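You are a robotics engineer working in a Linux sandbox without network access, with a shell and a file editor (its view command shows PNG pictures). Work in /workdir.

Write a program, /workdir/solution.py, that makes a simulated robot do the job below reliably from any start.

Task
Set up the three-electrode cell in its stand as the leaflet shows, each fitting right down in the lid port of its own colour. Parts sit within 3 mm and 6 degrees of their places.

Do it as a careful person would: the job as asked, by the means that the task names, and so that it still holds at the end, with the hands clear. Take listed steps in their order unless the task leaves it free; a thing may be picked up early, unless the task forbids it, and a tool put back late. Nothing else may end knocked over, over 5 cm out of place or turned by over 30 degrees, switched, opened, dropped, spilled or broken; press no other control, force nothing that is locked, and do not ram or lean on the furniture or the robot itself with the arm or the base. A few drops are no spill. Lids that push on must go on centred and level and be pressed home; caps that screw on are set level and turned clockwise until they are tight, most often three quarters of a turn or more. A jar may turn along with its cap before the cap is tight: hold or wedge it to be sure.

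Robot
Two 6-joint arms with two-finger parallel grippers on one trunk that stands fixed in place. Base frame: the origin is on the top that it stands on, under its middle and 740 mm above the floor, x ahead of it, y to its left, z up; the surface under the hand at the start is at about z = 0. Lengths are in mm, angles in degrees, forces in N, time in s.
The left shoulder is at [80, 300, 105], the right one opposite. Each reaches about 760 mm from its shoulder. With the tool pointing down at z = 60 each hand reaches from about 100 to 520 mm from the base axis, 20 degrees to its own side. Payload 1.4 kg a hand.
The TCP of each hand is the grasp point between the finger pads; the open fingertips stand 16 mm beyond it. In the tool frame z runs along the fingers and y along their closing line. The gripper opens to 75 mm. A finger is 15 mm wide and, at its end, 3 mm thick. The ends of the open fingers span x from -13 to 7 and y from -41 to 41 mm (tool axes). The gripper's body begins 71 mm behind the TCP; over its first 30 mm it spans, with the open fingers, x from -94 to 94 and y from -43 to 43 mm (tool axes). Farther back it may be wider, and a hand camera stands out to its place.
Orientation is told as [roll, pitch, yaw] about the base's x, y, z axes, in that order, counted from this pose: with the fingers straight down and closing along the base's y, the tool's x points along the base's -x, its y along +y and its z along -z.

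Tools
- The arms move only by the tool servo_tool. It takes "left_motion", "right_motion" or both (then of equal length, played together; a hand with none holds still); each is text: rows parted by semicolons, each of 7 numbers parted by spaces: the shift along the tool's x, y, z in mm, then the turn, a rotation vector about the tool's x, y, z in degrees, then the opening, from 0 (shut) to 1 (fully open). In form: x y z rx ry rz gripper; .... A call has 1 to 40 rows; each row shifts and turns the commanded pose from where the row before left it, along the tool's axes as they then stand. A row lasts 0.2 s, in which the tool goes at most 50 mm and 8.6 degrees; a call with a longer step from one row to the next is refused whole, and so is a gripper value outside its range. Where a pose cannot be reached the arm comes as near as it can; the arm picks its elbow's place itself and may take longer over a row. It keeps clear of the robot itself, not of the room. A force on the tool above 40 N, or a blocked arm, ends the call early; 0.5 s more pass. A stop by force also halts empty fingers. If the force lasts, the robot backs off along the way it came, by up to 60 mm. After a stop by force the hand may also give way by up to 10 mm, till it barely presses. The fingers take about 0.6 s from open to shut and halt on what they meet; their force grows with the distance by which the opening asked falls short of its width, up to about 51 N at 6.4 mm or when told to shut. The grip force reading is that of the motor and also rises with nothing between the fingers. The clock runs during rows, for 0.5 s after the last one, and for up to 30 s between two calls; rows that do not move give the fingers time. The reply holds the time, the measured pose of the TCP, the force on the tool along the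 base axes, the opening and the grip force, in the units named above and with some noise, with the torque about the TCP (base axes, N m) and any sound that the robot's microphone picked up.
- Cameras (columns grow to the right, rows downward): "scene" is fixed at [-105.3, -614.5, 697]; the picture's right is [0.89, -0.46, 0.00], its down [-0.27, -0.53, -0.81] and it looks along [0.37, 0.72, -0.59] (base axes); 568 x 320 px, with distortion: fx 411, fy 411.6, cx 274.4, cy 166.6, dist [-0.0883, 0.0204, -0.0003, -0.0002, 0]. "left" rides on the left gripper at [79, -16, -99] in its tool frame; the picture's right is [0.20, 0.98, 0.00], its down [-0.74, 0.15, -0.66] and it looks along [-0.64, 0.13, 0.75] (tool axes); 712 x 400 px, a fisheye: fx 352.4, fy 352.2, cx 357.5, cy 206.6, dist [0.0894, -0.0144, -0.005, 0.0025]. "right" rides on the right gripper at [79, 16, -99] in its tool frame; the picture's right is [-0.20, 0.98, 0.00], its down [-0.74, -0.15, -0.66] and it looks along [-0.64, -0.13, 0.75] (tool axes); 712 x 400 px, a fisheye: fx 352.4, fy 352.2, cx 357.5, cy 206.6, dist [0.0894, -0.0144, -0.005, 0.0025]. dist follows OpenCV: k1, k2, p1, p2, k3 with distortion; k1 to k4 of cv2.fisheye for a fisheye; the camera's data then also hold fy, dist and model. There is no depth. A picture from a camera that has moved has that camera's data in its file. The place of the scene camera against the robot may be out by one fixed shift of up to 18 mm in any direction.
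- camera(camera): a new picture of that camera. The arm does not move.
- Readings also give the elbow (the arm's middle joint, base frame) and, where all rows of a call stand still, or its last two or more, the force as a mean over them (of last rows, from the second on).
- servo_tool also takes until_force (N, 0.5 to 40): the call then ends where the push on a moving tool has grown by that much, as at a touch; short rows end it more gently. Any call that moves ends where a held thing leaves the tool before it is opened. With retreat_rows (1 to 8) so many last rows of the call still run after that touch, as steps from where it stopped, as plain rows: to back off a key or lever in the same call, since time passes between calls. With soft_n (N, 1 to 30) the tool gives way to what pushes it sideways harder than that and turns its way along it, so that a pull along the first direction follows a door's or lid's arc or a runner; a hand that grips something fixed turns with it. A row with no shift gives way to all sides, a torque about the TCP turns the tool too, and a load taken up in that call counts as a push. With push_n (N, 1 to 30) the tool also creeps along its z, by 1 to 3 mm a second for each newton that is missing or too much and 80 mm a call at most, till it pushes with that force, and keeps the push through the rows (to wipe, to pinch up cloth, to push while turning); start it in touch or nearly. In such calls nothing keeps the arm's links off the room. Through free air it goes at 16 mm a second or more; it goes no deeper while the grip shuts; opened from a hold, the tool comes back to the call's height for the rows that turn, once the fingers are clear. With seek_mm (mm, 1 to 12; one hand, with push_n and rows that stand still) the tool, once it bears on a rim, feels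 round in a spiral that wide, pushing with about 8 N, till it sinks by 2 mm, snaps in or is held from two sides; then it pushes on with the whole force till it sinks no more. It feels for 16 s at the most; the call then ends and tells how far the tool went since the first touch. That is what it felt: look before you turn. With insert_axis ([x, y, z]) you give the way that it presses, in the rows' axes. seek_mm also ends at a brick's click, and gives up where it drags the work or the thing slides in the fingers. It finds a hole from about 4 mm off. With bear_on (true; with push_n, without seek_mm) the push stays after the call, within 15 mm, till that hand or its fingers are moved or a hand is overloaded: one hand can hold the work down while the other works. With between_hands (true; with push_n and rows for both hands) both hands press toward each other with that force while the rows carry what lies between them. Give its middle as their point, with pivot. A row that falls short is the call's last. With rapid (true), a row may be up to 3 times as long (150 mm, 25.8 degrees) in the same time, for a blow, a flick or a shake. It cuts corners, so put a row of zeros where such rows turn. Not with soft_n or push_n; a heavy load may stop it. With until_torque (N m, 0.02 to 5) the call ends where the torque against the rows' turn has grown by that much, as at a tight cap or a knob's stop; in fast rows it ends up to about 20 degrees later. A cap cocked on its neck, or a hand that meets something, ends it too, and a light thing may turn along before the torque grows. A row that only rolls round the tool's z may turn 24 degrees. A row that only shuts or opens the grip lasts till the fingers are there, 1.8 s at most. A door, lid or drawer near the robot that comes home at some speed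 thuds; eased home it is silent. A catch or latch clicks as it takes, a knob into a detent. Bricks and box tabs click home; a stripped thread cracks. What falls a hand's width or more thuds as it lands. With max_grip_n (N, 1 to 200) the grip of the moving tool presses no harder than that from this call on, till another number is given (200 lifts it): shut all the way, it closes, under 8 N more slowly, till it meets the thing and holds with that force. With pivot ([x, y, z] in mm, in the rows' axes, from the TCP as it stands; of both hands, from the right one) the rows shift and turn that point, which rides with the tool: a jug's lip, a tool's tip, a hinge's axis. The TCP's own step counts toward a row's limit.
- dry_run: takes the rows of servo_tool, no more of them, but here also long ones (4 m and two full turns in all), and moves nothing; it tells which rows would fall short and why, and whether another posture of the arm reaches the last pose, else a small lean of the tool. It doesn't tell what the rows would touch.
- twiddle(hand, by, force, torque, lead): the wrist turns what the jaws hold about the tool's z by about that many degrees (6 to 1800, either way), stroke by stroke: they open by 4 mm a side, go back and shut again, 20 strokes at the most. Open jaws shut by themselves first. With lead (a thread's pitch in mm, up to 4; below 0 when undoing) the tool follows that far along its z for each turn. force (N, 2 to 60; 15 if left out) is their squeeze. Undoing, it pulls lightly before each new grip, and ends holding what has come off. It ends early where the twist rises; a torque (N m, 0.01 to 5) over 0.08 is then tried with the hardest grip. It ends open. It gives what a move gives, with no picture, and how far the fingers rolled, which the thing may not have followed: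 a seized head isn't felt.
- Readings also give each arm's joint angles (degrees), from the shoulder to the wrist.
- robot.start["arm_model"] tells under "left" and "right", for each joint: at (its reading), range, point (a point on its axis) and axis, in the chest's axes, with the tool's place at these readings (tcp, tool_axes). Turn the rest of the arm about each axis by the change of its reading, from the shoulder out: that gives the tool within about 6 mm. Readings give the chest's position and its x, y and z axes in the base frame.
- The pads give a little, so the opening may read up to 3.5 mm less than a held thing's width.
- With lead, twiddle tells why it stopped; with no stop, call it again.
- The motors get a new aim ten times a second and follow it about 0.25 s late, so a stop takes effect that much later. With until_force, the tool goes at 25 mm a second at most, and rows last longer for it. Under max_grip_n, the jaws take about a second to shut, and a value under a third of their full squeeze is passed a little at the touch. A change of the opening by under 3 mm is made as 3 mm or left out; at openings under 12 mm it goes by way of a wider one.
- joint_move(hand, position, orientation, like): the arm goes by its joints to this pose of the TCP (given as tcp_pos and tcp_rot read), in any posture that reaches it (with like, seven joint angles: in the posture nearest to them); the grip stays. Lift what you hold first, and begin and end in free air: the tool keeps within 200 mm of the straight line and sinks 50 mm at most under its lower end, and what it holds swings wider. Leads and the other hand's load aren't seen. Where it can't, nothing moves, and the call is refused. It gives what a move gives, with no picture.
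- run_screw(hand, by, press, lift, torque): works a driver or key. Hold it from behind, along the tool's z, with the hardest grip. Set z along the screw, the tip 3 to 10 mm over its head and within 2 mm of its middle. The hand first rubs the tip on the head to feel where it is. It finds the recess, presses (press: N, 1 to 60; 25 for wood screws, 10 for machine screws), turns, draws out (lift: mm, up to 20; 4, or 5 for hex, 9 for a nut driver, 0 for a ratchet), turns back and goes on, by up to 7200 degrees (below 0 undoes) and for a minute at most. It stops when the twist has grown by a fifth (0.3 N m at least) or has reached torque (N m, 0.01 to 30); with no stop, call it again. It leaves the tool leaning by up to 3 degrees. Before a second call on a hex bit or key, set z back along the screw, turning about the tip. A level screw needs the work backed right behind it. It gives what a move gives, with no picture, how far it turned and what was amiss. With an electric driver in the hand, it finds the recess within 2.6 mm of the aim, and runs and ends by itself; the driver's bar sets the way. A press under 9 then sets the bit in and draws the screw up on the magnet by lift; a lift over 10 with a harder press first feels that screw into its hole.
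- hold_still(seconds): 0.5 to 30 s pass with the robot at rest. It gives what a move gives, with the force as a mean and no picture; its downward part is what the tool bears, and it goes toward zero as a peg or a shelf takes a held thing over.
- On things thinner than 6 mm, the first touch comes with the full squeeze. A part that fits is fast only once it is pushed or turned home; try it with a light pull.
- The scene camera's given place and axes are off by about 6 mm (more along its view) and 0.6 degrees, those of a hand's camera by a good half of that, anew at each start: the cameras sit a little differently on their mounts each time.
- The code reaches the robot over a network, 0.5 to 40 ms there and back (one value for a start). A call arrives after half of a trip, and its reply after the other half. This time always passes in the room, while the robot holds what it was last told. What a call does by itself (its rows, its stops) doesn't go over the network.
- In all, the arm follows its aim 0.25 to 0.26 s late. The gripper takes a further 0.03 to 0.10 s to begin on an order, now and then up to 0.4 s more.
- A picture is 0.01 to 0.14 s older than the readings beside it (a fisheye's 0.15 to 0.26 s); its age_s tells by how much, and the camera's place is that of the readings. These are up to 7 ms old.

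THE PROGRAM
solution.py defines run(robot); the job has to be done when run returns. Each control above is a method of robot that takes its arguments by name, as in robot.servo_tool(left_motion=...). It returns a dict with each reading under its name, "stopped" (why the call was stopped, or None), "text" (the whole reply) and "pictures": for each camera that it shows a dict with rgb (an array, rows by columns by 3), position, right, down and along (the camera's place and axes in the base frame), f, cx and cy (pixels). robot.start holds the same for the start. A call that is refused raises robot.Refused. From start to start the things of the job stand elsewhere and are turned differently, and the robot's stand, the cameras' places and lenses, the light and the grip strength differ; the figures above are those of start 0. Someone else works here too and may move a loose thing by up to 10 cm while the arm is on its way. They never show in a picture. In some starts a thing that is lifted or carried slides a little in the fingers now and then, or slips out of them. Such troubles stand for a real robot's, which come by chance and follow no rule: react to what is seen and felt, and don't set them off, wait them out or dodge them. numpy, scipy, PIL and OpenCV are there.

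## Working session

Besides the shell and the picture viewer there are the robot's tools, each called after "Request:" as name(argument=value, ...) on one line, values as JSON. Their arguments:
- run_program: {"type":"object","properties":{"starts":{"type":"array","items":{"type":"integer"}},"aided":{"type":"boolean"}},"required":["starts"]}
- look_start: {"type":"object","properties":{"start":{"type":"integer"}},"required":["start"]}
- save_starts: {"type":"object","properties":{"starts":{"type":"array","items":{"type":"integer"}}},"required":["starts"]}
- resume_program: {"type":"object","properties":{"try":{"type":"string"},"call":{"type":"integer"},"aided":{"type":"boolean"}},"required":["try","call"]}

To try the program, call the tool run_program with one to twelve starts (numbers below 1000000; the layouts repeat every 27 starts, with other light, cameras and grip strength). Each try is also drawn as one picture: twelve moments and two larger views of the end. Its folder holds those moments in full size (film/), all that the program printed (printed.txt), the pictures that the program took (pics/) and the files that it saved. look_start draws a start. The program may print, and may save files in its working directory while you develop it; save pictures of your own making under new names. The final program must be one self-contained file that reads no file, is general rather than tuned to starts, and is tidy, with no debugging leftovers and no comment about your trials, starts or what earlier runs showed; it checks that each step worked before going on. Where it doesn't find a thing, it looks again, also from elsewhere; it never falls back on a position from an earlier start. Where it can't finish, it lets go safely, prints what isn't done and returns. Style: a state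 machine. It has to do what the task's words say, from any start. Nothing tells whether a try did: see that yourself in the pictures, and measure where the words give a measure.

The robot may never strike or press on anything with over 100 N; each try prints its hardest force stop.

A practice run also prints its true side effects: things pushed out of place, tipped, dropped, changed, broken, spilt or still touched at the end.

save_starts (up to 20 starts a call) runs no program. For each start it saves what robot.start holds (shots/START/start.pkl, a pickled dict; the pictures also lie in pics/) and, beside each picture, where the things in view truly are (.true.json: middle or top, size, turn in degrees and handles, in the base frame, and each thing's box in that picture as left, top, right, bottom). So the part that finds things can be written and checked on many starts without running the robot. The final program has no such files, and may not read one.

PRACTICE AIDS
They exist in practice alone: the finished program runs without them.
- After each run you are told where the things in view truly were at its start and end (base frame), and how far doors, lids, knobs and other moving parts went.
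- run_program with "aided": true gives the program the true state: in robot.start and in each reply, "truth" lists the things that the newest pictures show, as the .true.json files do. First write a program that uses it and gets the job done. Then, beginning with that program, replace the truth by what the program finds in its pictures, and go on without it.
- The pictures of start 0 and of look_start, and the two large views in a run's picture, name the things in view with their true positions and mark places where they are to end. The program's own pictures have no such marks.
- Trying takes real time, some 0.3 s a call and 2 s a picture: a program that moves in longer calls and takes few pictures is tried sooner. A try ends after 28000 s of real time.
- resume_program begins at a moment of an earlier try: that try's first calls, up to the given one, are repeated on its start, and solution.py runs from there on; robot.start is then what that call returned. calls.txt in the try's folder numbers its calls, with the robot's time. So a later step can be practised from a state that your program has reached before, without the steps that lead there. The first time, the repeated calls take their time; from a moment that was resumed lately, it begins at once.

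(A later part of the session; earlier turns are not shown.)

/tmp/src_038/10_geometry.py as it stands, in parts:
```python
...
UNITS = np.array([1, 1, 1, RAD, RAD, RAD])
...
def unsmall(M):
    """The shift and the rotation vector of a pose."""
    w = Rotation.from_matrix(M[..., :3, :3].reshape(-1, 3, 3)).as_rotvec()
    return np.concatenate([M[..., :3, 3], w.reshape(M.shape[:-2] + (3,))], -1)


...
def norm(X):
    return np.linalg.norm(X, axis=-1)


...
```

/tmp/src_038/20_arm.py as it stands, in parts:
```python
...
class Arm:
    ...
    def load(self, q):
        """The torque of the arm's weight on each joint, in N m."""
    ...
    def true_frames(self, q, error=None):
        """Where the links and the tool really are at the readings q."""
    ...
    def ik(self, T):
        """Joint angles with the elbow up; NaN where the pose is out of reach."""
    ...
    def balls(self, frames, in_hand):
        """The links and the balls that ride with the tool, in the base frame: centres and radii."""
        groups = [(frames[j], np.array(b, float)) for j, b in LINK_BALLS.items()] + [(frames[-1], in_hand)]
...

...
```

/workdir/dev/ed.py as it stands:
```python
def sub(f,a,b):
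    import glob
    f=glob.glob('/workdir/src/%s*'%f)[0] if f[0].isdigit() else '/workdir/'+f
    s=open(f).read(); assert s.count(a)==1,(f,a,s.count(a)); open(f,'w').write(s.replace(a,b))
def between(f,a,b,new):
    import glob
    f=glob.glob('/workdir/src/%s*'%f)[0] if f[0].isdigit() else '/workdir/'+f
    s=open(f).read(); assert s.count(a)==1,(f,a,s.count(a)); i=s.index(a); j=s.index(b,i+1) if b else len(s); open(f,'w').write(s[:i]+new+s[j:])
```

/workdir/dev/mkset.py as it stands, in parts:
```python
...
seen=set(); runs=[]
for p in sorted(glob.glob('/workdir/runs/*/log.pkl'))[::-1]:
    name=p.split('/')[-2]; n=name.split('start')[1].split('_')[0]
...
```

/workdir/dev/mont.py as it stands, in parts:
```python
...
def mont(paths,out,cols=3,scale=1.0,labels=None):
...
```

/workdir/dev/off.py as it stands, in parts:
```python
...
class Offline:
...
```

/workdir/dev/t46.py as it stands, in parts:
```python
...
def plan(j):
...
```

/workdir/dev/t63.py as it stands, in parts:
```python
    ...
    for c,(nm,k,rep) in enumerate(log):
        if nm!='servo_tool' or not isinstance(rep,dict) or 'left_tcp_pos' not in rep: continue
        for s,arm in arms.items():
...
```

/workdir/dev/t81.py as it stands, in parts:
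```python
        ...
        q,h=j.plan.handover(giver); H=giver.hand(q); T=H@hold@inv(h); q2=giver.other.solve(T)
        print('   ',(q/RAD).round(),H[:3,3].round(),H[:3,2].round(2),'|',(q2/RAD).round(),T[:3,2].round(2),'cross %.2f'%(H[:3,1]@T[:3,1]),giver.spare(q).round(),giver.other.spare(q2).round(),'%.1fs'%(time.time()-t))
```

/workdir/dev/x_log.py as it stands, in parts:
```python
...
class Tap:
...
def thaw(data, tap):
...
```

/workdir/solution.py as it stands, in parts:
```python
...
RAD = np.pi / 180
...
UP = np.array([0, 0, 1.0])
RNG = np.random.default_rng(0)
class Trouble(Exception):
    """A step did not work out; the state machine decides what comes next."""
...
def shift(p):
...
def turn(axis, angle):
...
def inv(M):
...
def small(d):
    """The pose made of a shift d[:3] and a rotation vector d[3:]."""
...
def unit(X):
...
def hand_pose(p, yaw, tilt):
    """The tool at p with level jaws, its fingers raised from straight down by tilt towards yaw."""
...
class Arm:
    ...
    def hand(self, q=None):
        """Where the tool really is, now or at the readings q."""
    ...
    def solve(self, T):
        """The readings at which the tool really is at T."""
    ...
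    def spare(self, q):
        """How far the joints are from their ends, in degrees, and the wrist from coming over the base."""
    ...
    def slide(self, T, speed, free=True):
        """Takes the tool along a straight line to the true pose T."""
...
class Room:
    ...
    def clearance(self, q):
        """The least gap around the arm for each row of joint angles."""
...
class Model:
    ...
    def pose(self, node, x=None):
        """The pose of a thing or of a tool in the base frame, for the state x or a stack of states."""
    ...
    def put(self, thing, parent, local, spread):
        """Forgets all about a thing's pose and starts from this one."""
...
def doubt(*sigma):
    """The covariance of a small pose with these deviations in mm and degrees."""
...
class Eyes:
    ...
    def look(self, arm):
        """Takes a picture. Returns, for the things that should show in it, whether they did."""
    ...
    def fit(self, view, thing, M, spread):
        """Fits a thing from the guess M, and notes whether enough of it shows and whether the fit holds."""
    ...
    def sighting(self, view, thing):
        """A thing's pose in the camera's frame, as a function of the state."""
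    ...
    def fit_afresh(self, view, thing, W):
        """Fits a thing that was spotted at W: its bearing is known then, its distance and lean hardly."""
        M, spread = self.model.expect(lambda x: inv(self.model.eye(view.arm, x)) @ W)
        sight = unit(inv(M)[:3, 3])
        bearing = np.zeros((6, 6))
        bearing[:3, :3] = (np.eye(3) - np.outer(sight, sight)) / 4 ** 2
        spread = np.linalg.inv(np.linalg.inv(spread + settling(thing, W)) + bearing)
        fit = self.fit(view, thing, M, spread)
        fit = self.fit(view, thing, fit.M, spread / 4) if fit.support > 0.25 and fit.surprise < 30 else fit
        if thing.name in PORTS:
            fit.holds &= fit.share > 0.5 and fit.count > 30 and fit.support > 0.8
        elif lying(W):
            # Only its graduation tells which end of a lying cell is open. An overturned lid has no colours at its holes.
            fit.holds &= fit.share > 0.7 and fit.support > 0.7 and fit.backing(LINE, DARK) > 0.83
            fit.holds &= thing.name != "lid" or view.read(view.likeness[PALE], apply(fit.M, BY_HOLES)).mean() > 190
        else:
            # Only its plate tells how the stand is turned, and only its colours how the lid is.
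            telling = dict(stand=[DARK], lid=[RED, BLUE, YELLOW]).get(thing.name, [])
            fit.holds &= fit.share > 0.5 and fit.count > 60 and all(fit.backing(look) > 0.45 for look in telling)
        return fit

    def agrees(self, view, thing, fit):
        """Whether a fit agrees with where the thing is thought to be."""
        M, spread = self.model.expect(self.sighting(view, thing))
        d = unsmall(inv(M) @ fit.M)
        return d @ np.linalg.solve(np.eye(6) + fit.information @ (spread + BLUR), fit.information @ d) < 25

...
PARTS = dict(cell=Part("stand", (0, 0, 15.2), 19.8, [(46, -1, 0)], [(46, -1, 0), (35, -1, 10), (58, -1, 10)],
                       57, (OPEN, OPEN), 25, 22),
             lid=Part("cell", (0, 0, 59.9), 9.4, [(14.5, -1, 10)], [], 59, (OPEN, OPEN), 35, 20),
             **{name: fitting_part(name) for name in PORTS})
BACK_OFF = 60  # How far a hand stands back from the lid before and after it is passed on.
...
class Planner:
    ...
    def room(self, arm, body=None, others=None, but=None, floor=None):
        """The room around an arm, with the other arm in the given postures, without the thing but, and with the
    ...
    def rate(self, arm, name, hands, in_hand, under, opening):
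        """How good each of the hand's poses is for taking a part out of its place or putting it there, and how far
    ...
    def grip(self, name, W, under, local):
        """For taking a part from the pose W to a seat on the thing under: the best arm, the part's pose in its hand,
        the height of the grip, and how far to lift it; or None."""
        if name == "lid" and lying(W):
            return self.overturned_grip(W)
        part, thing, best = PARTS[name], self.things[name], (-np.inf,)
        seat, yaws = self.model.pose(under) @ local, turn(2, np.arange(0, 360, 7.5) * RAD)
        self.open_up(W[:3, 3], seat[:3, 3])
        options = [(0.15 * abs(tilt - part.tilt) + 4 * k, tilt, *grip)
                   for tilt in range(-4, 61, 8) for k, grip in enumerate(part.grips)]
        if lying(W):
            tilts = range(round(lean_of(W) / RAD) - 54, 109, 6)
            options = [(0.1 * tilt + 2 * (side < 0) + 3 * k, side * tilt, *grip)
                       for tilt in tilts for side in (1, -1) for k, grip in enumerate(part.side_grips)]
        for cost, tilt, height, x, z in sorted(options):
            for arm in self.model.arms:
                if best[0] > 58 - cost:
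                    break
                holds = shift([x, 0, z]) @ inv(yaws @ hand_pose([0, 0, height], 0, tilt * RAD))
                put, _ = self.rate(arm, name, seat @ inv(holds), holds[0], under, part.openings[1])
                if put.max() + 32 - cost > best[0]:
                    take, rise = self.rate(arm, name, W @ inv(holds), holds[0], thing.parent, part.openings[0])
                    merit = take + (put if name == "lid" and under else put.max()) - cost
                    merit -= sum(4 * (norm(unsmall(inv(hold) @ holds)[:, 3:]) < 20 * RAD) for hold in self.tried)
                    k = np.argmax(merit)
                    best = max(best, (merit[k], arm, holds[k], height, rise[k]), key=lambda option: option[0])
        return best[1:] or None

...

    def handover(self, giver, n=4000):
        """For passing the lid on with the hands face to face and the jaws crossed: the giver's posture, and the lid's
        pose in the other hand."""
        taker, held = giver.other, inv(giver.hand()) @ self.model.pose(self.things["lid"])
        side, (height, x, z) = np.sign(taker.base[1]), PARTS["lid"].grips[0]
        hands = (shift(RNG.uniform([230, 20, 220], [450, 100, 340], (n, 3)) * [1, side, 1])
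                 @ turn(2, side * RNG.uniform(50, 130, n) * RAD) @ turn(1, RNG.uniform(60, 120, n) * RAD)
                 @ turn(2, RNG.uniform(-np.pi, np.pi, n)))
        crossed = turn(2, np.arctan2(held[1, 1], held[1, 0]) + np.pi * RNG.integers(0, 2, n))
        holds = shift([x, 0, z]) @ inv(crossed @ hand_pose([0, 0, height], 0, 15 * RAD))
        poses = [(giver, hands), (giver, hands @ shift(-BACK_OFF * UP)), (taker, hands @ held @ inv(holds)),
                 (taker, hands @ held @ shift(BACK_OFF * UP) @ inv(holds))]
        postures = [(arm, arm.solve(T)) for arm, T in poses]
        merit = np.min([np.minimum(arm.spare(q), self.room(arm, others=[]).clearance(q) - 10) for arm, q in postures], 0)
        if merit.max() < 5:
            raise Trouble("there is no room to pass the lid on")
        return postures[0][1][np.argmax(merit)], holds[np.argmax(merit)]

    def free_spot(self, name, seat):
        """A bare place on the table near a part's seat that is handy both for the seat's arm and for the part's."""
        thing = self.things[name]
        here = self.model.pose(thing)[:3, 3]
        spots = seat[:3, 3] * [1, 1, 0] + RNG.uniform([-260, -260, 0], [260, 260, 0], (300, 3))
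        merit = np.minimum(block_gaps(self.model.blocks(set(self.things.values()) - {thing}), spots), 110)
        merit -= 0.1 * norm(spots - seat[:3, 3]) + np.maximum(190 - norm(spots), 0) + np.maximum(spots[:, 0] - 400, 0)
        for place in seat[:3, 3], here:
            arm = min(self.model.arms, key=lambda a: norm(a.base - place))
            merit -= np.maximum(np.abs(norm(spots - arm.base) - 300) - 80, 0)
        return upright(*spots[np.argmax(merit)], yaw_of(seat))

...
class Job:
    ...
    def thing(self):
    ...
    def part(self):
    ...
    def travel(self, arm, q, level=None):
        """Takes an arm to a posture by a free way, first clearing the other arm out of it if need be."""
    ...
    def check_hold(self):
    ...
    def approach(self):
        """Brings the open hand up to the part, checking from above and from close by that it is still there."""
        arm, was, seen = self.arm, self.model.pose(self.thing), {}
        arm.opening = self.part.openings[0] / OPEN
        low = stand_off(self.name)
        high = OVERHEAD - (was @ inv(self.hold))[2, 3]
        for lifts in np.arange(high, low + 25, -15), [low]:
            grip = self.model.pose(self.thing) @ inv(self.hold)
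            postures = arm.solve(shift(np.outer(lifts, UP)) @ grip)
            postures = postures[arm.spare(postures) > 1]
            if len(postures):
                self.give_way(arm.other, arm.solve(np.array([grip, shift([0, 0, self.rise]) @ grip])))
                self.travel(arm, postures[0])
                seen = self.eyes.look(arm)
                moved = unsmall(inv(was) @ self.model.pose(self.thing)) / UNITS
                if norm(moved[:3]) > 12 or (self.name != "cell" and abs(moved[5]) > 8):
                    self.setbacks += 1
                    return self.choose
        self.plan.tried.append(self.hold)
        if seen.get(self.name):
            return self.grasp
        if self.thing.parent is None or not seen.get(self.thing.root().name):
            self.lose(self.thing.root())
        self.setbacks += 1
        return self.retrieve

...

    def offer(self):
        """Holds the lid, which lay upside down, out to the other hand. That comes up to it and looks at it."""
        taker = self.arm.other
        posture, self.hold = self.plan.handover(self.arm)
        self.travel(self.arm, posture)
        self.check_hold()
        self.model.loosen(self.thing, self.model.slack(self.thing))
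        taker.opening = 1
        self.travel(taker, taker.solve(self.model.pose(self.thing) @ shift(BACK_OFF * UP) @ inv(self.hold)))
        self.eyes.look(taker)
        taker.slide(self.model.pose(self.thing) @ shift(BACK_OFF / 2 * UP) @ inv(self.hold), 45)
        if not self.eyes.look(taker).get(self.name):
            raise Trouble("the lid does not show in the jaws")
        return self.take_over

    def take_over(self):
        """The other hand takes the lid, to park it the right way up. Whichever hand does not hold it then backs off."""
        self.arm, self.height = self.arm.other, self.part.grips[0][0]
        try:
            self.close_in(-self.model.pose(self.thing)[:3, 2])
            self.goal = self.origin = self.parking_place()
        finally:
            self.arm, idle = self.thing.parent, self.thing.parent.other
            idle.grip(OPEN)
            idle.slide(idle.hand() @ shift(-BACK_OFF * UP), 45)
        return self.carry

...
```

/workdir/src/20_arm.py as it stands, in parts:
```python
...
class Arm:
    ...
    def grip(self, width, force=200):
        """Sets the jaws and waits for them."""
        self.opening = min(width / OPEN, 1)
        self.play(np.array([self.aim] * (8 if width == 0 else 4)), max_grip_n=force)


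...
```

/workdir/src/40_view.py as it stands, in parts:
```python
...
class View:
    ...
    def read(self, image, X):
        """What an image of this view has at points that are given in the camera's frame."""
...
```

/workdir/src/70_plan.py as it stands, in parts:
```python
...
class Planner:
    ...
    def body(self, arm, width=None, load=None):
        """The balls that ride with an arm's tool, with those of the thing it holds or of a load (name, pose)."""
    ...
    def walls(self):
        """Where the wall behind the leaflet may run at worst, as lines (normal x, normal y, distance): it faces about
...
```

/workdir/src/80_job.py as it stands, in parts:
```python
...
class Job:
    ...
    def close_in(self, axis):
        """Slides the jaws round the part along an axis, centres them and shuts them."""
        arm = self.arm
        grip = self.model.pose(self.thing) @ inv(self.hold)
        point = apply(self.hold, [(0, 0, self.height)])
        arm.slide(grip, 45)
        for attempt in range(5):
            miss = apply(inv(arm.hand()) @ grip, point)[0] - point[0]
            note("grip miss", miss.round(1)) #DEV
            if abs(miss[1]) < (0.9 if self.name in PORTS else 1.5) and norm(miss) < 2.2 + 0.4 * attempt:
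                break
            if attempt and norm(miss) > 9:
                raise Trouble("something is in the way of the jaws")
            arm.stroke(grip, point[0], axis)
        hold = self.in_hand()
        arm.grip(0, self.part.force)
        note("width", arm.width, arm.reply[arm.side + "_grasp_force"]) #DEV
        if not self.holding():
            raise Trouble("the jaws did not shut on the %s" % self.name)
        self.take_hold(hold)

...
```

View /tmp/m.png

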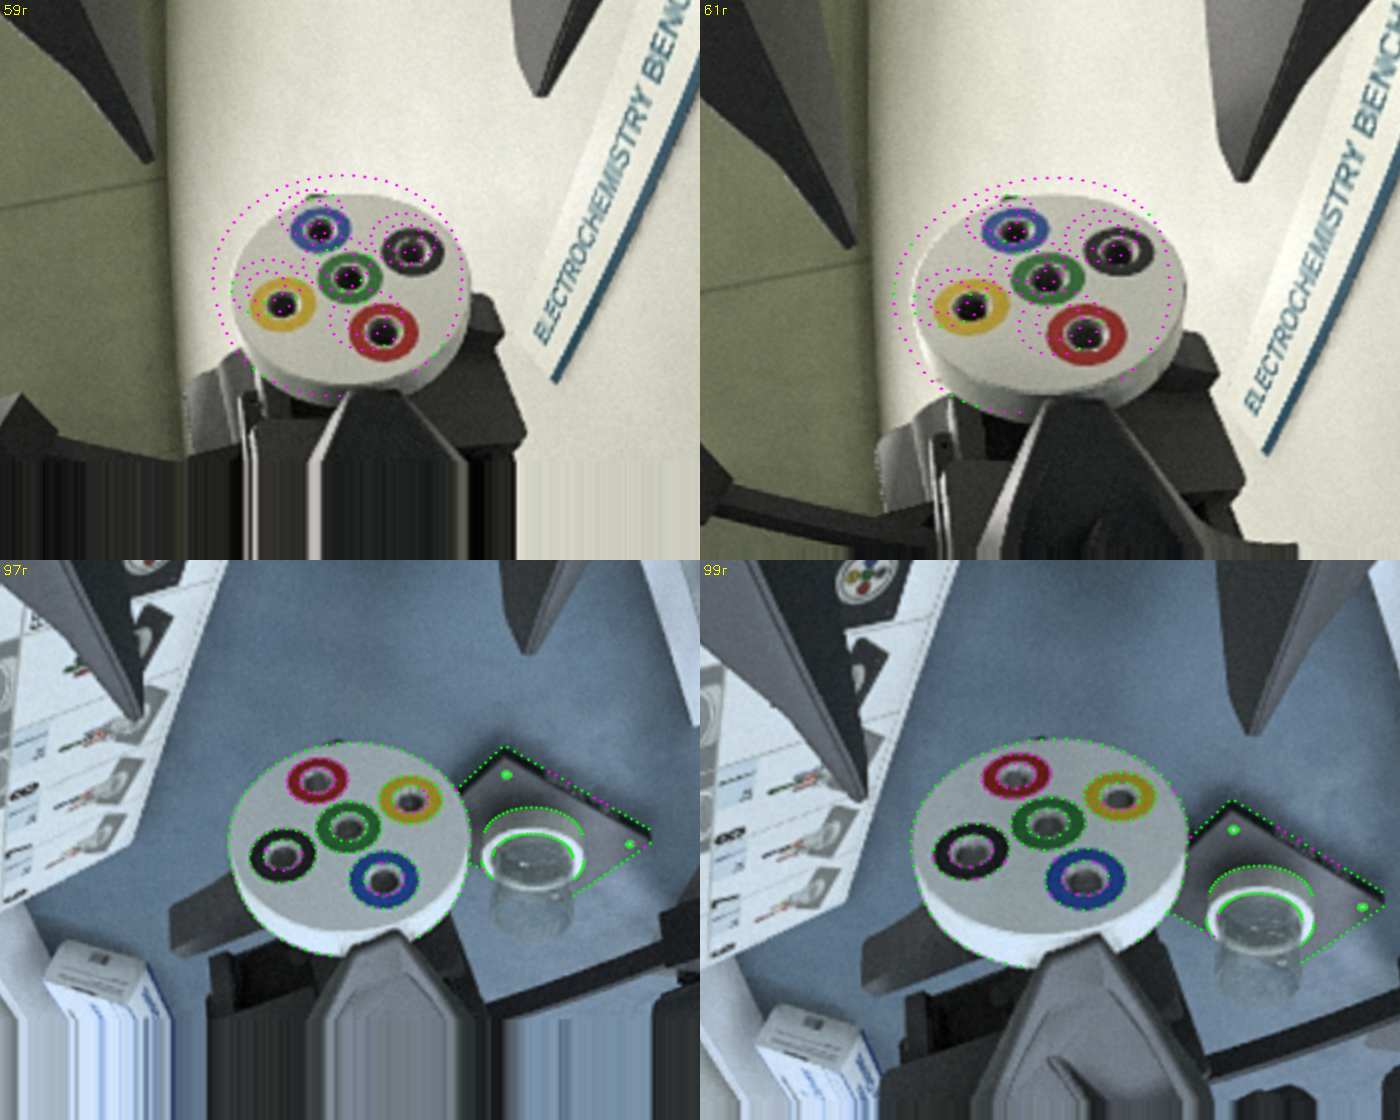

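```bash
cd /workdir/dev; python3 - <<'E'
from ed import *
between('70','''    def handover(self, giver''','''    def free_spot''','''    def handover(self, giver, n=6000):
        """For passing the lid on with the hands face to face, the jaws crossed and the taker's camera looking down: the
        giver's posture, and the lid's pose in the taker's hand."""
        taker, held = giver.other, inv(giver.hand()) @ self.model.pose(self.things["lid"])
        side, (height, x, z) = np.sign(taker.base[1]), PARTS["lid"].grips[0]
        hands = (shift(RNG.uniform([230, 20, 220], [450, 100, 340], (n, 3)) * [1, side, 1])
                 @ turn(2, side * RNG.uniform(50, 130, n) * RAD) @ turn(1, RNG.uniform(60, 120, n) * RAD)
                 @ turn(2, RNG.uniform(-np.pi, np.pi, n)))
        crossed = turn(2, np.arctan2(held[1, 1], held[1, 0]) + np.pi * RNG.integers(0, 2, n))
        holds = shift([x, 0, z]) @ inv(crossed @ hand_pose([0, 0, height], 0, 15 * RAD))
        takes, waits = (hands @ held @ shift(back * UP) @ inv(holds) for back in (0, BACK_OFF))
        merit = 50 * unit((waits @ taker.mount - hands)[:, :3, 3])[:, 2] - 12
        for arm, poses in (giver, hands), (giver, hands @ shift(-BACK_OFF * UP)), (taker, takes), (taker, waits):
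            q = arm.solve(poses)
            merit = np.min([merit, arm.spare(q), self.room(arm, others=[]).clearance(q) - 10], 0)
        if merit.max() < 4:
            raise Trouble("there is no room to pass the lid on")
        return giver.solve(hands[np.argmax(merit)]), holds[np.argmax(merit)]

''')
sub('60','''    def agrees(self, view, thing, fit):
''','''    def turn_to_colours(self, lid):
        """Turns a held lid by the quarter at which it fits the latest picture best."""
        M, quarters = self.sighting(self.view, lid)(self.model.x), turn(2, np.arange(4) * np.pi / 2)
        best = max(quarters, key=lambda Q: self.fit(self.view, lid, M @ Q, doubt(4, 4, 4, 3, 3, 4)).support)
        self.model.put(lid, lid.parent, lid.local @ small(self.model.x[lid.slot]) @ best, doubt(2, 2, 2, 3, 3, 3))

    def agrees(self, view, thing, fit):
''')
between('80','''    def offer(self):''','''    def take_over''','''    def offer(self):
        """Holds the lid, which lay upside down, out to the other hand. That comes up to it and looks at it."""
        lid, taker = self.thing, self.arm.other
        posture, hold = self.plan.handover(self.arm)
        self.travel(self.arm, posture)
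        self.check_hold()
        taker.opening = 1
        self.travel(taker, taker.solve(self.model.pose(lid) @ shift(BACK_OFF * UP) @ inv(hold)))
        self.eyes.look(taker)
        was = self.model.pose(lid)
        self.eyes.turn_to_colours(lid)
        self.hold = hold @ inv(was) @ self.model.pose(lid)
        taker.slide(was @ shift(BACK_OFF / 2 * UP) @ inv(hold), 45)
        if not self.eyes.look(taker).get("lid"):
            raise Trouble("the lid does not show in the jaws")
        return self.take_over

''')
sub('60',"""            # Only its graduation tells which end of a lying cell is open. An overturned lid has no colours at its holes.
""","""            # Only its graduation tells which end of a lying cell is open. An overturned lid has plain holes.
""")
sub('dev/t81.py',"'cross %.2f'%","'down %.2f'%unit((T@shift(-60*UP)@giver.other.mount-H)[:3,3])[2],'cross %.2f'%")
E
cd ..; python3 dev/build.py 038_start23 55; python3 -m py_compile solution.py; cd dev; python3 t81.py | grep -v found
```

```text
038_start23 [ 281. -118.   19.] ('left', 'tilt 20', (np.float64(11.5), np.float64(43.5))) 0.1s
    [-29.  10. 128. -67.  36. -57.] [395. -35. 270.] [ 0.37 -0.89  0.29] | [ 12.  10. 101.  21. -72.  88.] [ 0.05  0.98 -0.22] down 0.53 cross -0.00 21.0 16.0 1.5s
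038_start9 [238. 352.  20.] ('left', 'tilt 20', (np.float64(11.5), np.float64(83.5))) 0.1s
    [-28.  10. 127. -71.  37. -73.] [394. -35. 283.] [ 0.38 -0.87  0.32] | [ 12.  11.  91.  42. -66.  92.] [ 0.04  0.94 -0.33] down 0.65 cross -0.00 17.0 22.0 1.4s
037_start18 [ 284. -196.   19.] ('right', 'tilt 4', (np.float64(11.5), np.float64(43.5))) 0.3s
    [ 23.  24.  98. -60. -61.  63.] [439.  46. 306.] [0.08 0.97 0.22] | [ -8.  13.  85.  36.  65. -85.] [ 0.17 -0.93 -0.32] down 0.58 cross 0.00 27.0 23.0 1.5s
```

Request:
resume_program(try="038_start23", call=55, aided=true)

```text
start 23: the program ran to its end; ended at 379 s after 86 calls; force stops 1, the hardest at 40 N; side effects: none; picture: runs/040_start23/film.png
truly, at the start (base frame, mm): cell stand middle [250.0, -259.0, 18.0], turned -103.0 degrees; glass cell middle [356.0, -127.0, 35.0], turned 70.0 degrees; cell lid middle [290.0, -25.0, 10.0], turned 177.0 degrees; reference electrode middle [149.0, -529.0, 80.0], turned -86.0 degrees; working electrode middle [144.0, -450.0, 87.0], turned -86.0 degrees; leaflet middle [516.0, -312.0, 133.0], turned -90.0 degrees; box of nitrile gloves middle [610.0, 250.0, 33.0], turned -86.0 degrees; electrode holder middle [146.0, -490.0, 39.0], turned -86.0 degrees
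truly, at the end (base frame, mm): cell stand middle [250.0, -259.0, 18.0], turned -103.0 degrees; glass cell middle [250.0, -259.0, 50.0], turned 26.0 degrees; cell lid middle [496.0, 211.0, 10.0], turned 169.0 degrees; port stopper middle [146.0, -490.0, 77.0], turned -86.0 degrees; gas tube middle [152.0, -569.0, 66.0], turned -86.0 degrees; counter electrode middle [141.0, -410.0, 73.0], turned -86.0 degrees; reference electrode middle [149.0, -529.0, 80.0], turned -86.0 degrees; working electrode middle [144.0, -450.0, 87.0], turned -86.0 degrees; electrode holder middle [146.0, -490.0, 39.0], turned -86.0 degrees; leaflet middle [516.0, -312.0, 133.0], turned -90.0 degrees
   TEXT 80 ['stopped in row 6 (right hand): the held thing left the tool; the commanded pose is now the measured one']
Setback: the right arm stopped short (stopped in row 6 (right hand): the held thing left the tool; the commanded pose is now the measured one).
Setback: the lid is not where it was.
   TEXT 99 ['stopped in row 16 (left hand): the held thing left the tool; the commanded pose is now the measured one']
Setback: the left arm stopped short (stopped in row 16 (left hand): the held thing left the tool; the commanded pose is now the measured one).
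Setback: the lid is not where it was.
Setback: the left arm stopped short (stopped in row 10 (left hand): the force on the tool passed its limit at 40 N (the readings are from after the stop); the commanded pose is now the measured one).
Setback: something is in the way of the jaws.
Setback: something is in the way of the jaws.
Setback: something is in the way of the jaws.
Setback: something is in the way of the jaws.
Not done: lid, black, yellow, red, blue, green.
todo ['lid', 'black', 'yellow', 'red', 'blue', 'green'] calls 86 pics 17 real 285 cpu 33 MB 434 {'ser': 223, 'cam': 30}
```

```bash
cd /workdir; grep -v -E "found \[\]" runs/040_start23/notes.txt | sed -e 's/np.float64//g' -e 's/np.int64//g' | cut -c1-125 | head -130
```

```text
55 -- recover lid
57 -- choose lid
59       found [((0.95), (0.0), (111), array([ 282., -119.,   20.]), array([ 0., -0., -1.]))]
59    look r sta+ lid+ cel+
61       found [((0.93), (0.0), (94), array([ 282., -117.,   20.]), array([ 0., -0., -1.])), ((0.93), (0.0), (94), array([ 26
61    look r sta+ lid+ cel+
61 label 2.529272121290937
61 left tilt 160 rise 44
61 -- approach lid
64    look l sta+ lid+ gre+ red+ rac+ cel+
66       found [((0.99), (0.0), (92), array([ 282., -118.,   20.]), array([ 0., -0., -1.]))]
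66    look l sta+ lid+ gre+ red+ rac+
66 -- grasp lid
67 grip miss [-0.6  0.7  1.1]
68 width 57.9 32.2
68 -- lift lid
69       truth [281.0, -122.0, 50.0] 106.0 180 inhand [-1.3 -1.2 10.6]
69 -- offer lid
70       truth [405.0, -75.0, 320.0] -173.0 85 inhand [ 2.5 -0.4  7.9]
71       truth [405.0, -75.0, 321.0] -173.0 85 inhand [ 2.1 -1.1  8.2]
72       truth [405.0, -75.0, 321.0] -173.0 85 inhand [ 1.9 -1.2  8. ]
72       fit lid 0.77 n219 su4 [-2.4 -1.6 -0.8  1.6  0.3  0.7]
72    look r lid+
72       fit lid 0.77 n220 su0 [-0.1  0.   0.   0.1  0.2  0. ]
72       fit lid 0.57 n219 su0 [ 0.2  0.1  0.2  0.  -0.4 -0.2]
72       fit lid 0.76 n219 su0 [ 0.  -0.1 -0.  -0.3 -0.  -0.1]
72       fit lid 0.93 n219 su0 [-0.  -0.1  0.1 -0.1  0.  -0.1]
73       truth [405.0, -75.0, 321.0] -173.0 85 inhand [ 0.6 -0.2  8.7]
74       truth [405.0, -75.0, 321.0] -173.0 85 inhand [ 0.4 -0.4  8.8]
74       fit lid 0.96 n219 su0 [ 0.  -0.4 -0.3  0.  -0.1 -0.1]
74    look r lid+
74 -- take_over lid
75 grip miss [-0.6  0.3  0.1]
76 width 58.2 31.3
77       truth [405.0, -74.0, 321.0] -173.0 85 inhand [-0.1 -1.9 14.9]
78       truth [405.0, -74.0, 321.0] -173.0 85 inhand [-0.1 -1.8 14.9]
78 -- carry lid
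79       truth [405.0, -74.0, 321.0] -173.0 85 inhand [ 0.  -1.6 14.7]
80    STOP 80 stopped in row 6 (right hand): the held thing left the tool; the commanded pose is now the measured one
80    TEXT 80 ['stopped in row 6 (right hand): the held thing left the tool; the commanded pose is now the measured one']
80       truth [511.0, 269.0, 10.0] -125.0 0 inhand [ -6.5  31.8 411.7]
80 Setback: the right arm stopped short (stopped in row 6 (right hand): the held thing left the tool; the commanded pose is n
80 -- recover lid
80 -- retrieve lid
84    look r sta+ lid- cel+
84       perched []
84 Setback: the lid is not where it was.
84 -- recover lid
86 -- choose lid
88       perched []
88    look r 
90       found [((0.71), (0.0), (226), array([516., 268.,   0.]), array([0., 0., 1.]))]
90    look r sta+ lid+ cel+
90 label 3.1975095257578503
90 left tilt 28 rise 124
90 -- approach lid
92    look l 
94    look l lid+
94 -- grasp lid
95 grip miss [ 1.5 -0.5  3.6]
97 grip miss [0.7 0.1 2.2]
98 width 57.9 31.3
98 -- lift lid
99    STOP 99 stopped in row 16 (left hand): the held thing left the tool; the commanded pose is now the measured one
99    TEXT 99 ['stopped in row 16 (left hand): the held thing left the tool; the commanded pose is now the measured one']
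99       truth [528.0, 163.0, 10.0] 151.0 180 inhand [ 82.5 -96.8  82.1]
99 Setback: the left arm stopped short (stopped in row 16 (left hand): the held thing left the tool; the commanded pose is no
99 -- recover lid
99 -- retrieve lid
104    look l sta+ lid- gre+ red+ bla+ rac+ cel+
104       perched []
104 Setback: the lid is not where it was.
104 -- recover lid
106 -- choose lid
108       found [((0.92), (0.0), (100), array([531., 166.,  20.]), array([ 0., -0., -1.]))]
108    look l lid+
108 label 3.1975095257578503
108 left tilt 176 rise 44
108 -- approach lid
109    STOP 109 stopped in row 10 (left hand): the force on the tool passed its limit at 40 N (the readings are from after th
109 Setback: the left arm stopped short (stopped in row 10 (left hand): the force on the tool passed its limit at 40 N (the r
109 -- recover lid
111 -- choose lid
111 label 3.1975095257578503
111 left tilt 176 rise 44
111 -- approach lid
113       found [((0.91), (0.0), (102), array([529., 164.,  20.]), array([ 0., -0., -1.]))]
113    look l lid+
113 -- grasp lid
114 grip miss [-23.5 -26.2  49.1]
116 grip miss [-22.9 -25.9  48.4]
116 Setback: something is in the way of the jaws.
116 -- recover lid
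118 -- choose lid
118 label 3.1975095257578503
118 left tilt 176 rise 44
118 -- approach lid
120       found [((0.84), (0.0), (88), array([528., 160.,  20.]), array([ 0., -0., -1.]))]
120    look l lid+
120 -- grasp lid
121 grip miss [-23.2 -26.1  47.6]
123 grip miss [-24.1 -25.3  47.1]
123 Setback: something is in the way of the jaws.
123 -- recover lid
125 -- choose lid
125 label 3.1975095257578503
125 left tilt 176 rise 44
125 -- approach lid
127       found [((0.85), (0.0), (89), array([528., 160.,  20.]), array([ 0., -0., -1.]))]
127    look l lid+
127 -- grasp lid
128 grip miss [-20.2 -25.7  46.6]
130 grip miss [-22.6 -24.2  45.6]
130 Setback: something is in the way of the jaws.
130 -- recover lid
132 -- choose lid
132 label 3.1975095257578503
132 left tilt 176 rise 44
132 -- approach lid
134       found [((0.95), (0.0), (95), array([526., 163.,  20.]), array([ 0., -0., -1.]))]
134    look l lid+
134 -- grasp lid
135 grip miss [13.2 15.8 17.5]
137 grip miss [10.9 16.2 17.5]
137 Setback: something is in the way of the jaws.
137 -- recover lid
139 -- choose lid
139 -- finish lid
141 Not done: lid, black, yellow, red, blue, green.
141 todo ['lid', 'black', 'yellow', 'red', 'blue', 'green'] calls 86 pics 17 real 285 cpu 33 MB 434 {'ser': 223, 'cam': 30}
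```

```bash
cd /workdir/dev; python3 - <<'E'
from off import *
r=Offline('040_start23',55); ims=[];labs=[]
for k,(fn,kw,rep) in enumerate(r.log):
    c=r.base+k+1
    if fn=='camera' and c in(74,94,108,113): ims.append(np.ascontiguousarray(cv2.resize(rep['pictures'][kw['camera']]['rgb'],None,fx=.75,fy=.75)[::-1,::-1,::-1])); labs.append('%d%s'%(c,kw['camera'][0]))
    if c in(79,80): print(c,{k:len(v.split(';')) for k,v in kw.items() if 'motion' in k},rep['right_tcp_pos'],rep['left_tcp_pos'],rep['right_gripper_width'],[kw[k].split(';')[:7] for k in kw if k=='right_motion' and c==80])
mont(ims,'/tmp/m.png',2,1,labs)
E
```

```text
79 {'left_motion': 22} [398.5, -86.9, 327.2] [264.4, 300.4, 218.4] 58.2 []
80 {'right_motion': 21} [396.3, -54.8, 240.5] [264.4, 300.3, 218.4] 18.2 [['-8.2392 -5.0935 4.7302 0.7812 -1.6642 0.6147 0.0000', ' -13.6375 -9.4559 10.3327 1.6907 -2.9797 0.7171 0.0000', ' -9.9738 -13.0691 16.3559 2.6947 -3.8242 -0.4832 0.0000', ' -8.6494 -14.0172 16.3018 3.0058 -3.8489 -0.7768 0.0000', ' -7.3197 -14.8791 16.1613 3.3067 -3.8778 -1.1002 0.0000', ' -5.9938 -15.6607 15.9376 3.6000 -3.9154 -1.4565 0.0000', ' -4.6889 -16.3647 15.6243 3.8882 -3.9687 -1.8499 0.0000']]
```

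View /tmp/m.png

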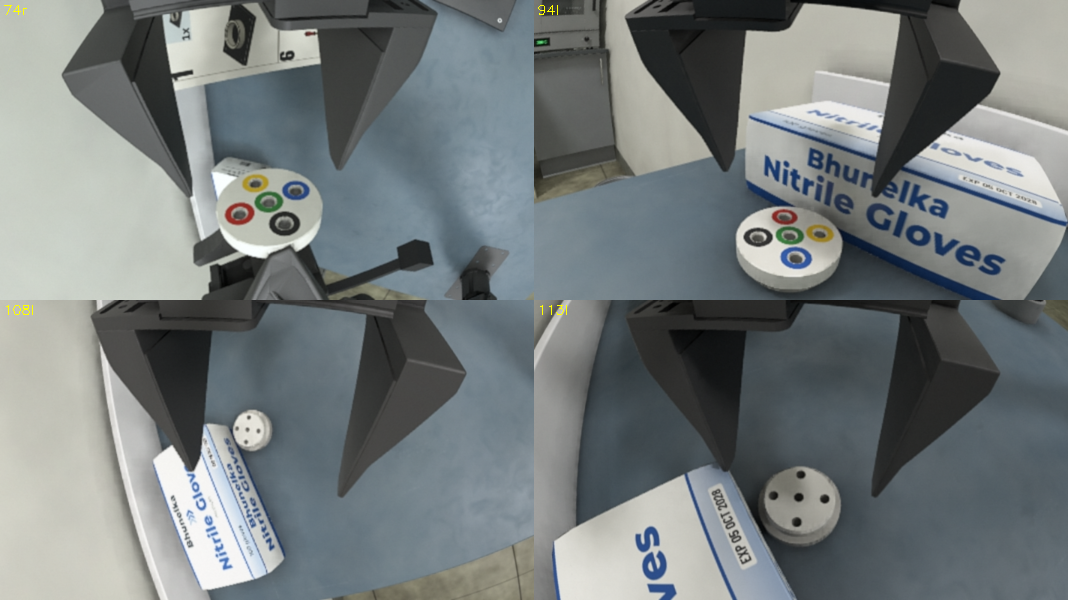

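```bash
cd /workdir/dev; python3 - <<'E'
from off import *
r=Offline('040_start23',55)
for k,(fn,kw,rep) in enumerate(r.log):
    c=r.base+k+1
    if c in(107,109,110,112): print(c,{k:len(v.split(';')) for k,v in kw.items() if 'motion' in k},rep['left_tcp_pos'],rep['left_tcp_rot'],rep['left_contact_force'],rep['left_wrist_torque'],rep['left_joint angles'])
c,state,data=[s for s in r.snaps if s[0]==108][0]; j,_=thaw(data,Tap(r)); a=j.arms[0]
print(j.plan.walls().round(2), j.things['leaflet'].lost)
for c in 107,109:
    a.read(r.log[c-r.base-1][2]); C,R=a.balls(a.true_frames(a.q),j.plan.body(a)); k=np.argmax(C[:,0]+R); print(c,'furthest',C[k].round(),R[k],'lowest',(C[:,2]-R)[2:].min().round(),j.plan.room(a).clearance(a.q[None]))
kw=r.log[109-r.base-1][1]; a.read(r.log[107-r.base-1][2]); M=a.tcp
for x in kw['left_motion'].split(';'):
    M=M@small(np.array(x.split()[:6],float)*UNITS); q=a.ik(M); C,R=a.balls(a.true_frames(q),j.plan.body(a)); print(M[:3,3].round(),(C[:,0]+R).max().round(),end='; ')
E
```

```text
107 {'left_motion': 25} [423.9, 240.4, 231.7] [21.0, 42.4, -107.0] [1.1, -0.9, 0.6] [0.04, -0.08, 0.06] [33.0, 6.4, 0.0, 92.6, 67.1, 134.8, -88.0]
109 {'left_motion': 13} [527.1, 172.4, 80.7] [-1.0, 8.9, -126.8] [6.3, -2.8, 3.0] [-0.11, -0.03, -0.05] [23.4, 47.5, 0.0, 49.7, 81.7, 98.9, -103.4]
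110 {'left_motion': 4} [527.1, 172.4, 80.8] [-1.1, 9.0, -126.8] [5.0, -2.1, 2.8] [-0.08, 0.02, -0.08] [23.4, 47.5, 0.0, 49.8, 81.7, 99.0, -103.4]
112 {'left_motion': 6} [530.4, 169.9, 79.7] [-1.4, 7.1, -127.0] [2.3, -2.5, 8.1] [-0.17, -0.29, -0.08] [22.9, 50.2, 0.0, 44.6, 84.9, 97.2, -104.0]
[[  0.89  -0.45 824.24]
 [  0.97  -0.25 759.73]
 [  1.    -0.03 660.63]
 [  0.98   0.18 631.19]
 [  0.92   0.39 651.06]] False
107 furthest [463. 230. 238.] 1.4 lowest 126.0 [63.09]
109 furthest [540.  90. 241.] 42.0 lowest 64.0 [29.17]
[429. 235. 219.] 469.0; [442. 225. 203.] 482.0; [460. 212. 182.] 500.0; [477. 200. 158.] 517.0; [492. 189. 132.] 534.0; [505. 179. 105.] 553.0; [518. 172.  77.] 577.0; [527. 168.  57.] 593.0; [531. 167.  48.] 601.0; [531. 167.  48.] 601.0; [531. 167.  48.] 601.0; [532. 168.  48.] 601.0; [532. 166.  58.] 597.0; 
```

```bash
cd /workdir/dev; python3 - <<'E'
from ed import *
sub('70','''                    take, rise = self.rate(arm, name, W @ inv(holds), holds[0], thing.parent, part.openings[0])
''','''                    hands = W @ inv(holds)
                    take, rise = self.rate(arm, name, hands, holds[0], thing.parent, part.openings[0])
''')
sub('70','''                    merit -= sum(4 * (norm(unsmall(inv(hold) @ holds)[:, 3:]) < 20 * RAD) for hold in self.tried)
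''','''                    merit -= sum(8 * np.maximum(1 - norm(unsmall(inv(T) @ hands)[:, 3:]), 0) for T in self.tried)
''')
sub('70','''        the height of the grip, and how far to lift it; or None."""''','''        the height of the grip, and how far to lift it; or None. It shuns poses of the hand that were tried before."""''')
sub('80','''        self.plan.tried.append(self.hold)
''','''        self.plan.tried.append(arm.hand())
''')
E
cd ..; python3 dev/build.py 037_start18 51; python3 -m py_compile solution.py; grep -n "def unsmall" -A12 src/10_geometry.py
```

```text
66:def unsmall(M):
67-    """The shift and the rotation vector of a pose."""
68-    w = Rotation.from_matrix(M[..., :3, :3].reshape(-1, 3, 3)).as_rotvec()
69-    return np.concatenate([M[..., :3, 3], w.reshape(M.shape[:-2] + (3,))], -1)
70-
71-
72-def spread_about(M, sigma):
73-    """The covariance of a small pose that has the deviations sigma (mm, degrees) in the axes of the frame M."""
74-    H = unsmall(M @ small(1e-4 * np.diag(sigma * UNITS)) @ inv(M)) / 1e-4
75-    return H.T @ H
76-
77-
78-def norm(X):
```

Request:
resume_program(try="037_start18", call=51, aided=true)

```text
start 18: the program ran to its end; ended at 676 s after 216 calls; force stops 0; side effects: none; picture: runs/041_start18/film.png
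truly, at the start (base frame, mm): cell stand middle [234.0, -291.0, 18.0], turned 174.0 degrees; glass cell middle [341.0, -166.0, 35.0], turned -8.0 degrees; cell lid middle [229.0, -108.0, 10.0], turned 123.0 degrees; gas tube middle [223.0, -613.0, 66.0], turned -111.0 degrees; counter electrode middle [280.0, -464.0, 73.0], turned -111.0 degrees; reference electrode middle [237.0, -576.0, 80.0], turned -111.0 degrees; working electrode middle [266.0, -501.0, 87.0], turned -111.0 degrees; leaflet middle [569.0, -203.0, 133.0], turned -72.0 degrees; box of nitrile gloves middle [660.0, 200.0, 33.0], turned -86.0 degrees; electrode holder middle [251.0, -538.0, 39.0], turned -111.0 degrees
truly, at the end (base frame, mm): cell stand middle [234.0, -291.0, 18.0], turned 174.0 degrees; glass cell middle [234.0, -291.0, 50.0], turned -69.0 degrees; cell lid middle [234.0, -291.0, 85.0], turned 173.0 degrees; port stopper middle [236.0, -274.0, 94.0], turned 15.0 degrees; gas tube middle [232.0, -308.0, 83.0], turned 4.0 degrees; counter electrode middle [251.0, -293.0, 90.0], turned -14.0 degrees; reference electrode middle [217.0, -289.0, 97.0], turned -51.0 degrees; working electrode middle [234.0, -291.0, 104.0], turned -75.0 degrees; electrode holder middle [251.0, -538.0, 39.0], turned -111.0 degrees; leaflet middle [569.0, -203.0, 133.0], turned -72.0 degrees
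   TEXT 76 ['stopped in row 8 (left hand): the held thing left the tool; the commanded pose is now the measured one']
Setback: the left arm stopped short (stopped in row 8 (left hand): the held thing left the tool; the commanded pose is now the measured one).
Setback: the lid is not where it was.
The cell is set up.
todo [] calls 216 pics 75 real 772 cpu 110 MB 722 {'ser': 553, 'cam': 111}
```

```bash
cd /workdir; awk '/-- grasp lid/{f=1} f' runs/041_start18/notes.txt | grep -v -E "found|look|fit " | sed -e 's/np.float64//g' -e 's/np.int64//g' | cut -c1-110 | head -32; cd dev; python3 - <<'E'
from off import *
r=Offline('041_start18',51)
fn,kw,rep=r.log[76-r.base-1]; print([kw[k].split(';')[:10] for k in kw if 'motion' in k], rep['left_tcp_pos'],rep['left_tcp_rot'], r.log[75-r.base-1][2]['left_tcp_rot'])
E
```

```text
59 -- grasp lid
60 grip miss [0.1 1.  1.1]
61 width 58.2 31.1
61 -- lift lid
62       truth [290.0, -197.0, 51.0] 163.0 179 inhand [ 3.2 -4.2  8.5]
62 -- offer lid
63       truth [398.0, 38.0, 307.0] -13.0 87 inhand [-3.3 -1.9  8.9]
64       truth [399.0, 38.0, 307.0] -13.0 87 inhand [-3.9 -2.5  9.1]
65       truth [399.0, 38.0, 307.0] -13.0 87 inhand [-3.1 -2.6  9.8]
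66       truth [399.0, 38.0, 308.0] -14.0 87 inhand [-1.2 -1.4 10.1]
67       truth [399.0, 38.0, 308.0] -14.0 87 inhand [-1.4 -1.1 10.3]
67 -- take_over lid
68 grip miss [ 1.8 -0.7 -0.3]
69 width 58.2 30.8
70       truth [398.0, 38.0, 307.0] -13.0 87 inhand [ 0.2  1.5 13. ]
71       truth [398.0, 38.0, 307.0] -13.0 87 inhand [ 0.3  1.4 12.9]
71 -- carry lid
72       truth [398.0, 38.0, 307.0] -13.0 87 inhand [ 0.4  1.2 12.8]
73       truth [241.0, -33.0, 50.0] 173.0 0 inhand [ 0.6  0.7 14.8]
74       truth [241.0, -33.0, 50.0] 173.0 0 inhand [ 1.6  0.6 15. ]
75       truth [241.0, -33.0, 50.0] 173.0 0 inhand [-0.4 -0.1 15.6]
75 -- lower lid
76    STOP 76 stopped in row 8 (left hand): the held thing left the tool; the commanded pose is now the measur
76    TEXT 76 ['stopped in row 8 (left hand): the held thing left the tool; the commanded pose is now the meas
76       truth [243.0, -40.0, 10.0] 175.0 0 inhand [ 0.  -1.3 28.6]
76 Setback: the left arm stopped short (stopped in row 8 (left hand): the held thing left the tool; the comman
76 -- recover lid
76 -- retrieve lid
80       perched []
80 Setback: the lid is not where it was.
80 -- recover lid
82 -- choose lidTraceback (most recent call last):
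  File "<stdin>", line 3, in <module>
KeyError: 'left_tcp_rot'
```

```bash
cd /workdir; for s in 3 4 9 15 18 23 25 2009 2014; do echo -n "start $s: "; for d in runs/*_start$s; do echo -n "$(basename $d | cut -c1-3)($(grep -c 'Setback.*held thing left' $d/printed.txt)) "; done; echo; done; cd dev; python3 - <<'E'
from off import *
for d in sorted(glob.glob('/workdir/runs/*/log.pkl')):
    n=d.split('/')[-2]
    if 'held thing left' not in open(d.replace('log.pkl','printed.txt')).read(): continue
    st,(base,log),snaps=pickle.load(open(d,'rb')); t0=None; prev=None
    for k,(fn,kw,rep) in enumerate(log):
        if fn!='servo_tool': continue
        key=[x for x in kw if x.endswith('_motion')][0]; side=key[:-7]; rows=kw[key].split('; ')
        if kw.get('max_grip_n',200)<200: t0=rep['time']; f0=rep[side+'_grasp_force']
        if 'held thing left' in str(rep['stopped']):
            row=int(rep['stopped'].split()[3]); R=np.array([r.split() for r in rows],float); s=[x[1] for x in snaps if x[0]<=base+k][-1]
            print(n,base+k+1,s,'held %.0fs'%(rep['time']-t0),'grip %.0f'%f0,'before w%.1f f%.0f'%(prev[side+'_gripper_width'],prev[side+'_grasp_force']),'row %d/%d'%(row,len(rows)),'step %.0fmm %.1fdeg'%(norm(R[row-1,:3]),norm(R[row-1,3:6])),'z %.0f'%rep[side+'_tcp_pos'][2])
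        prev=rep
E
```

```text
start 3: 030(0) 031(0) 037(0) 038(1) 
start 4: 033(1) 036(0) 
start 9: 030(0) 031(0) 032(0) 036(0) 038(0) 039(1) 
start 15: 008(0) 033(1) 
start 18: 008(0) 009(0) 010(0) 016(0) 033(0) 037(0) 041(1) 
start 23: 032(0) 037(0) 038(0) 040(2) 
start 25: 032(1) 036(0) 037(0) 
start 2009: 022(0) 023(0) 024(0) 025(2) 
start 2014: 025(0) 027(1) 
025_start2009 25 carry held 6s grip 22 before w56.4 f22 row 7/13 step 22mm 1.8deg z 118
025_start2009 81 carry held 12s grip 32 before w58.0 f32 row 9/27 step 0mm 0.3deg z 112
027_start2014 53 lift held 3s grip 35 before w58.1 f35 row 8/13 step 5mm 0.2deg z 63
032_start25 19 lift held 3s grip 23 before w56.1 f23 row 13/15 step 0mm 0.0deg z 108
033_start15 78 lift held 2s grip 35 before w58.1 f35 row 7/13 step 7mm 0.2deg z 58
033_start4 17 lift held 4s grip 24 before w56.6 f24 row 11/15 step 3mm 0.3deg z 113
038_start3 65 lift held 3s grip 36 before w58.2 f36 row 13/13 step 10mm 1.4deg z 70
039_start9 78 lift held 3s grip 30 before w58.0 f30 row 9/15 step 8mm 0.3deg z 71
040_start23 80 carry held 12s grip 31 before w58.2 f32 row 6/21 step 23mm 5.5deg z 240
040_start23 99 lift held 5s grip 31 before w57.9 f31 row 16/25 step 8mm 1.5deg z 120
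041_start18 76 lower held 19s grip 31 before w58.2 f31 row 8/13 step 4mm 0.2deg z 41
```

```bash
cd /workdir; python3 dev/build.py final; python3 -m py_compile solution.py && echo ok; awk 'length>120{print FILENAME": "FNR": "length}' solution.py; grep -nE "DEV|DROPS|RESUME|note\(" solution.py | head; wc solution.py; md5sum solution.py; ls
```

```text
ok
  2271  15571 119377 solution.py
e089e6a4e2309012d884d6eee0717327  solution.py
__pycache__
dev
pics
runs
shots
solution.py
src
start0
```

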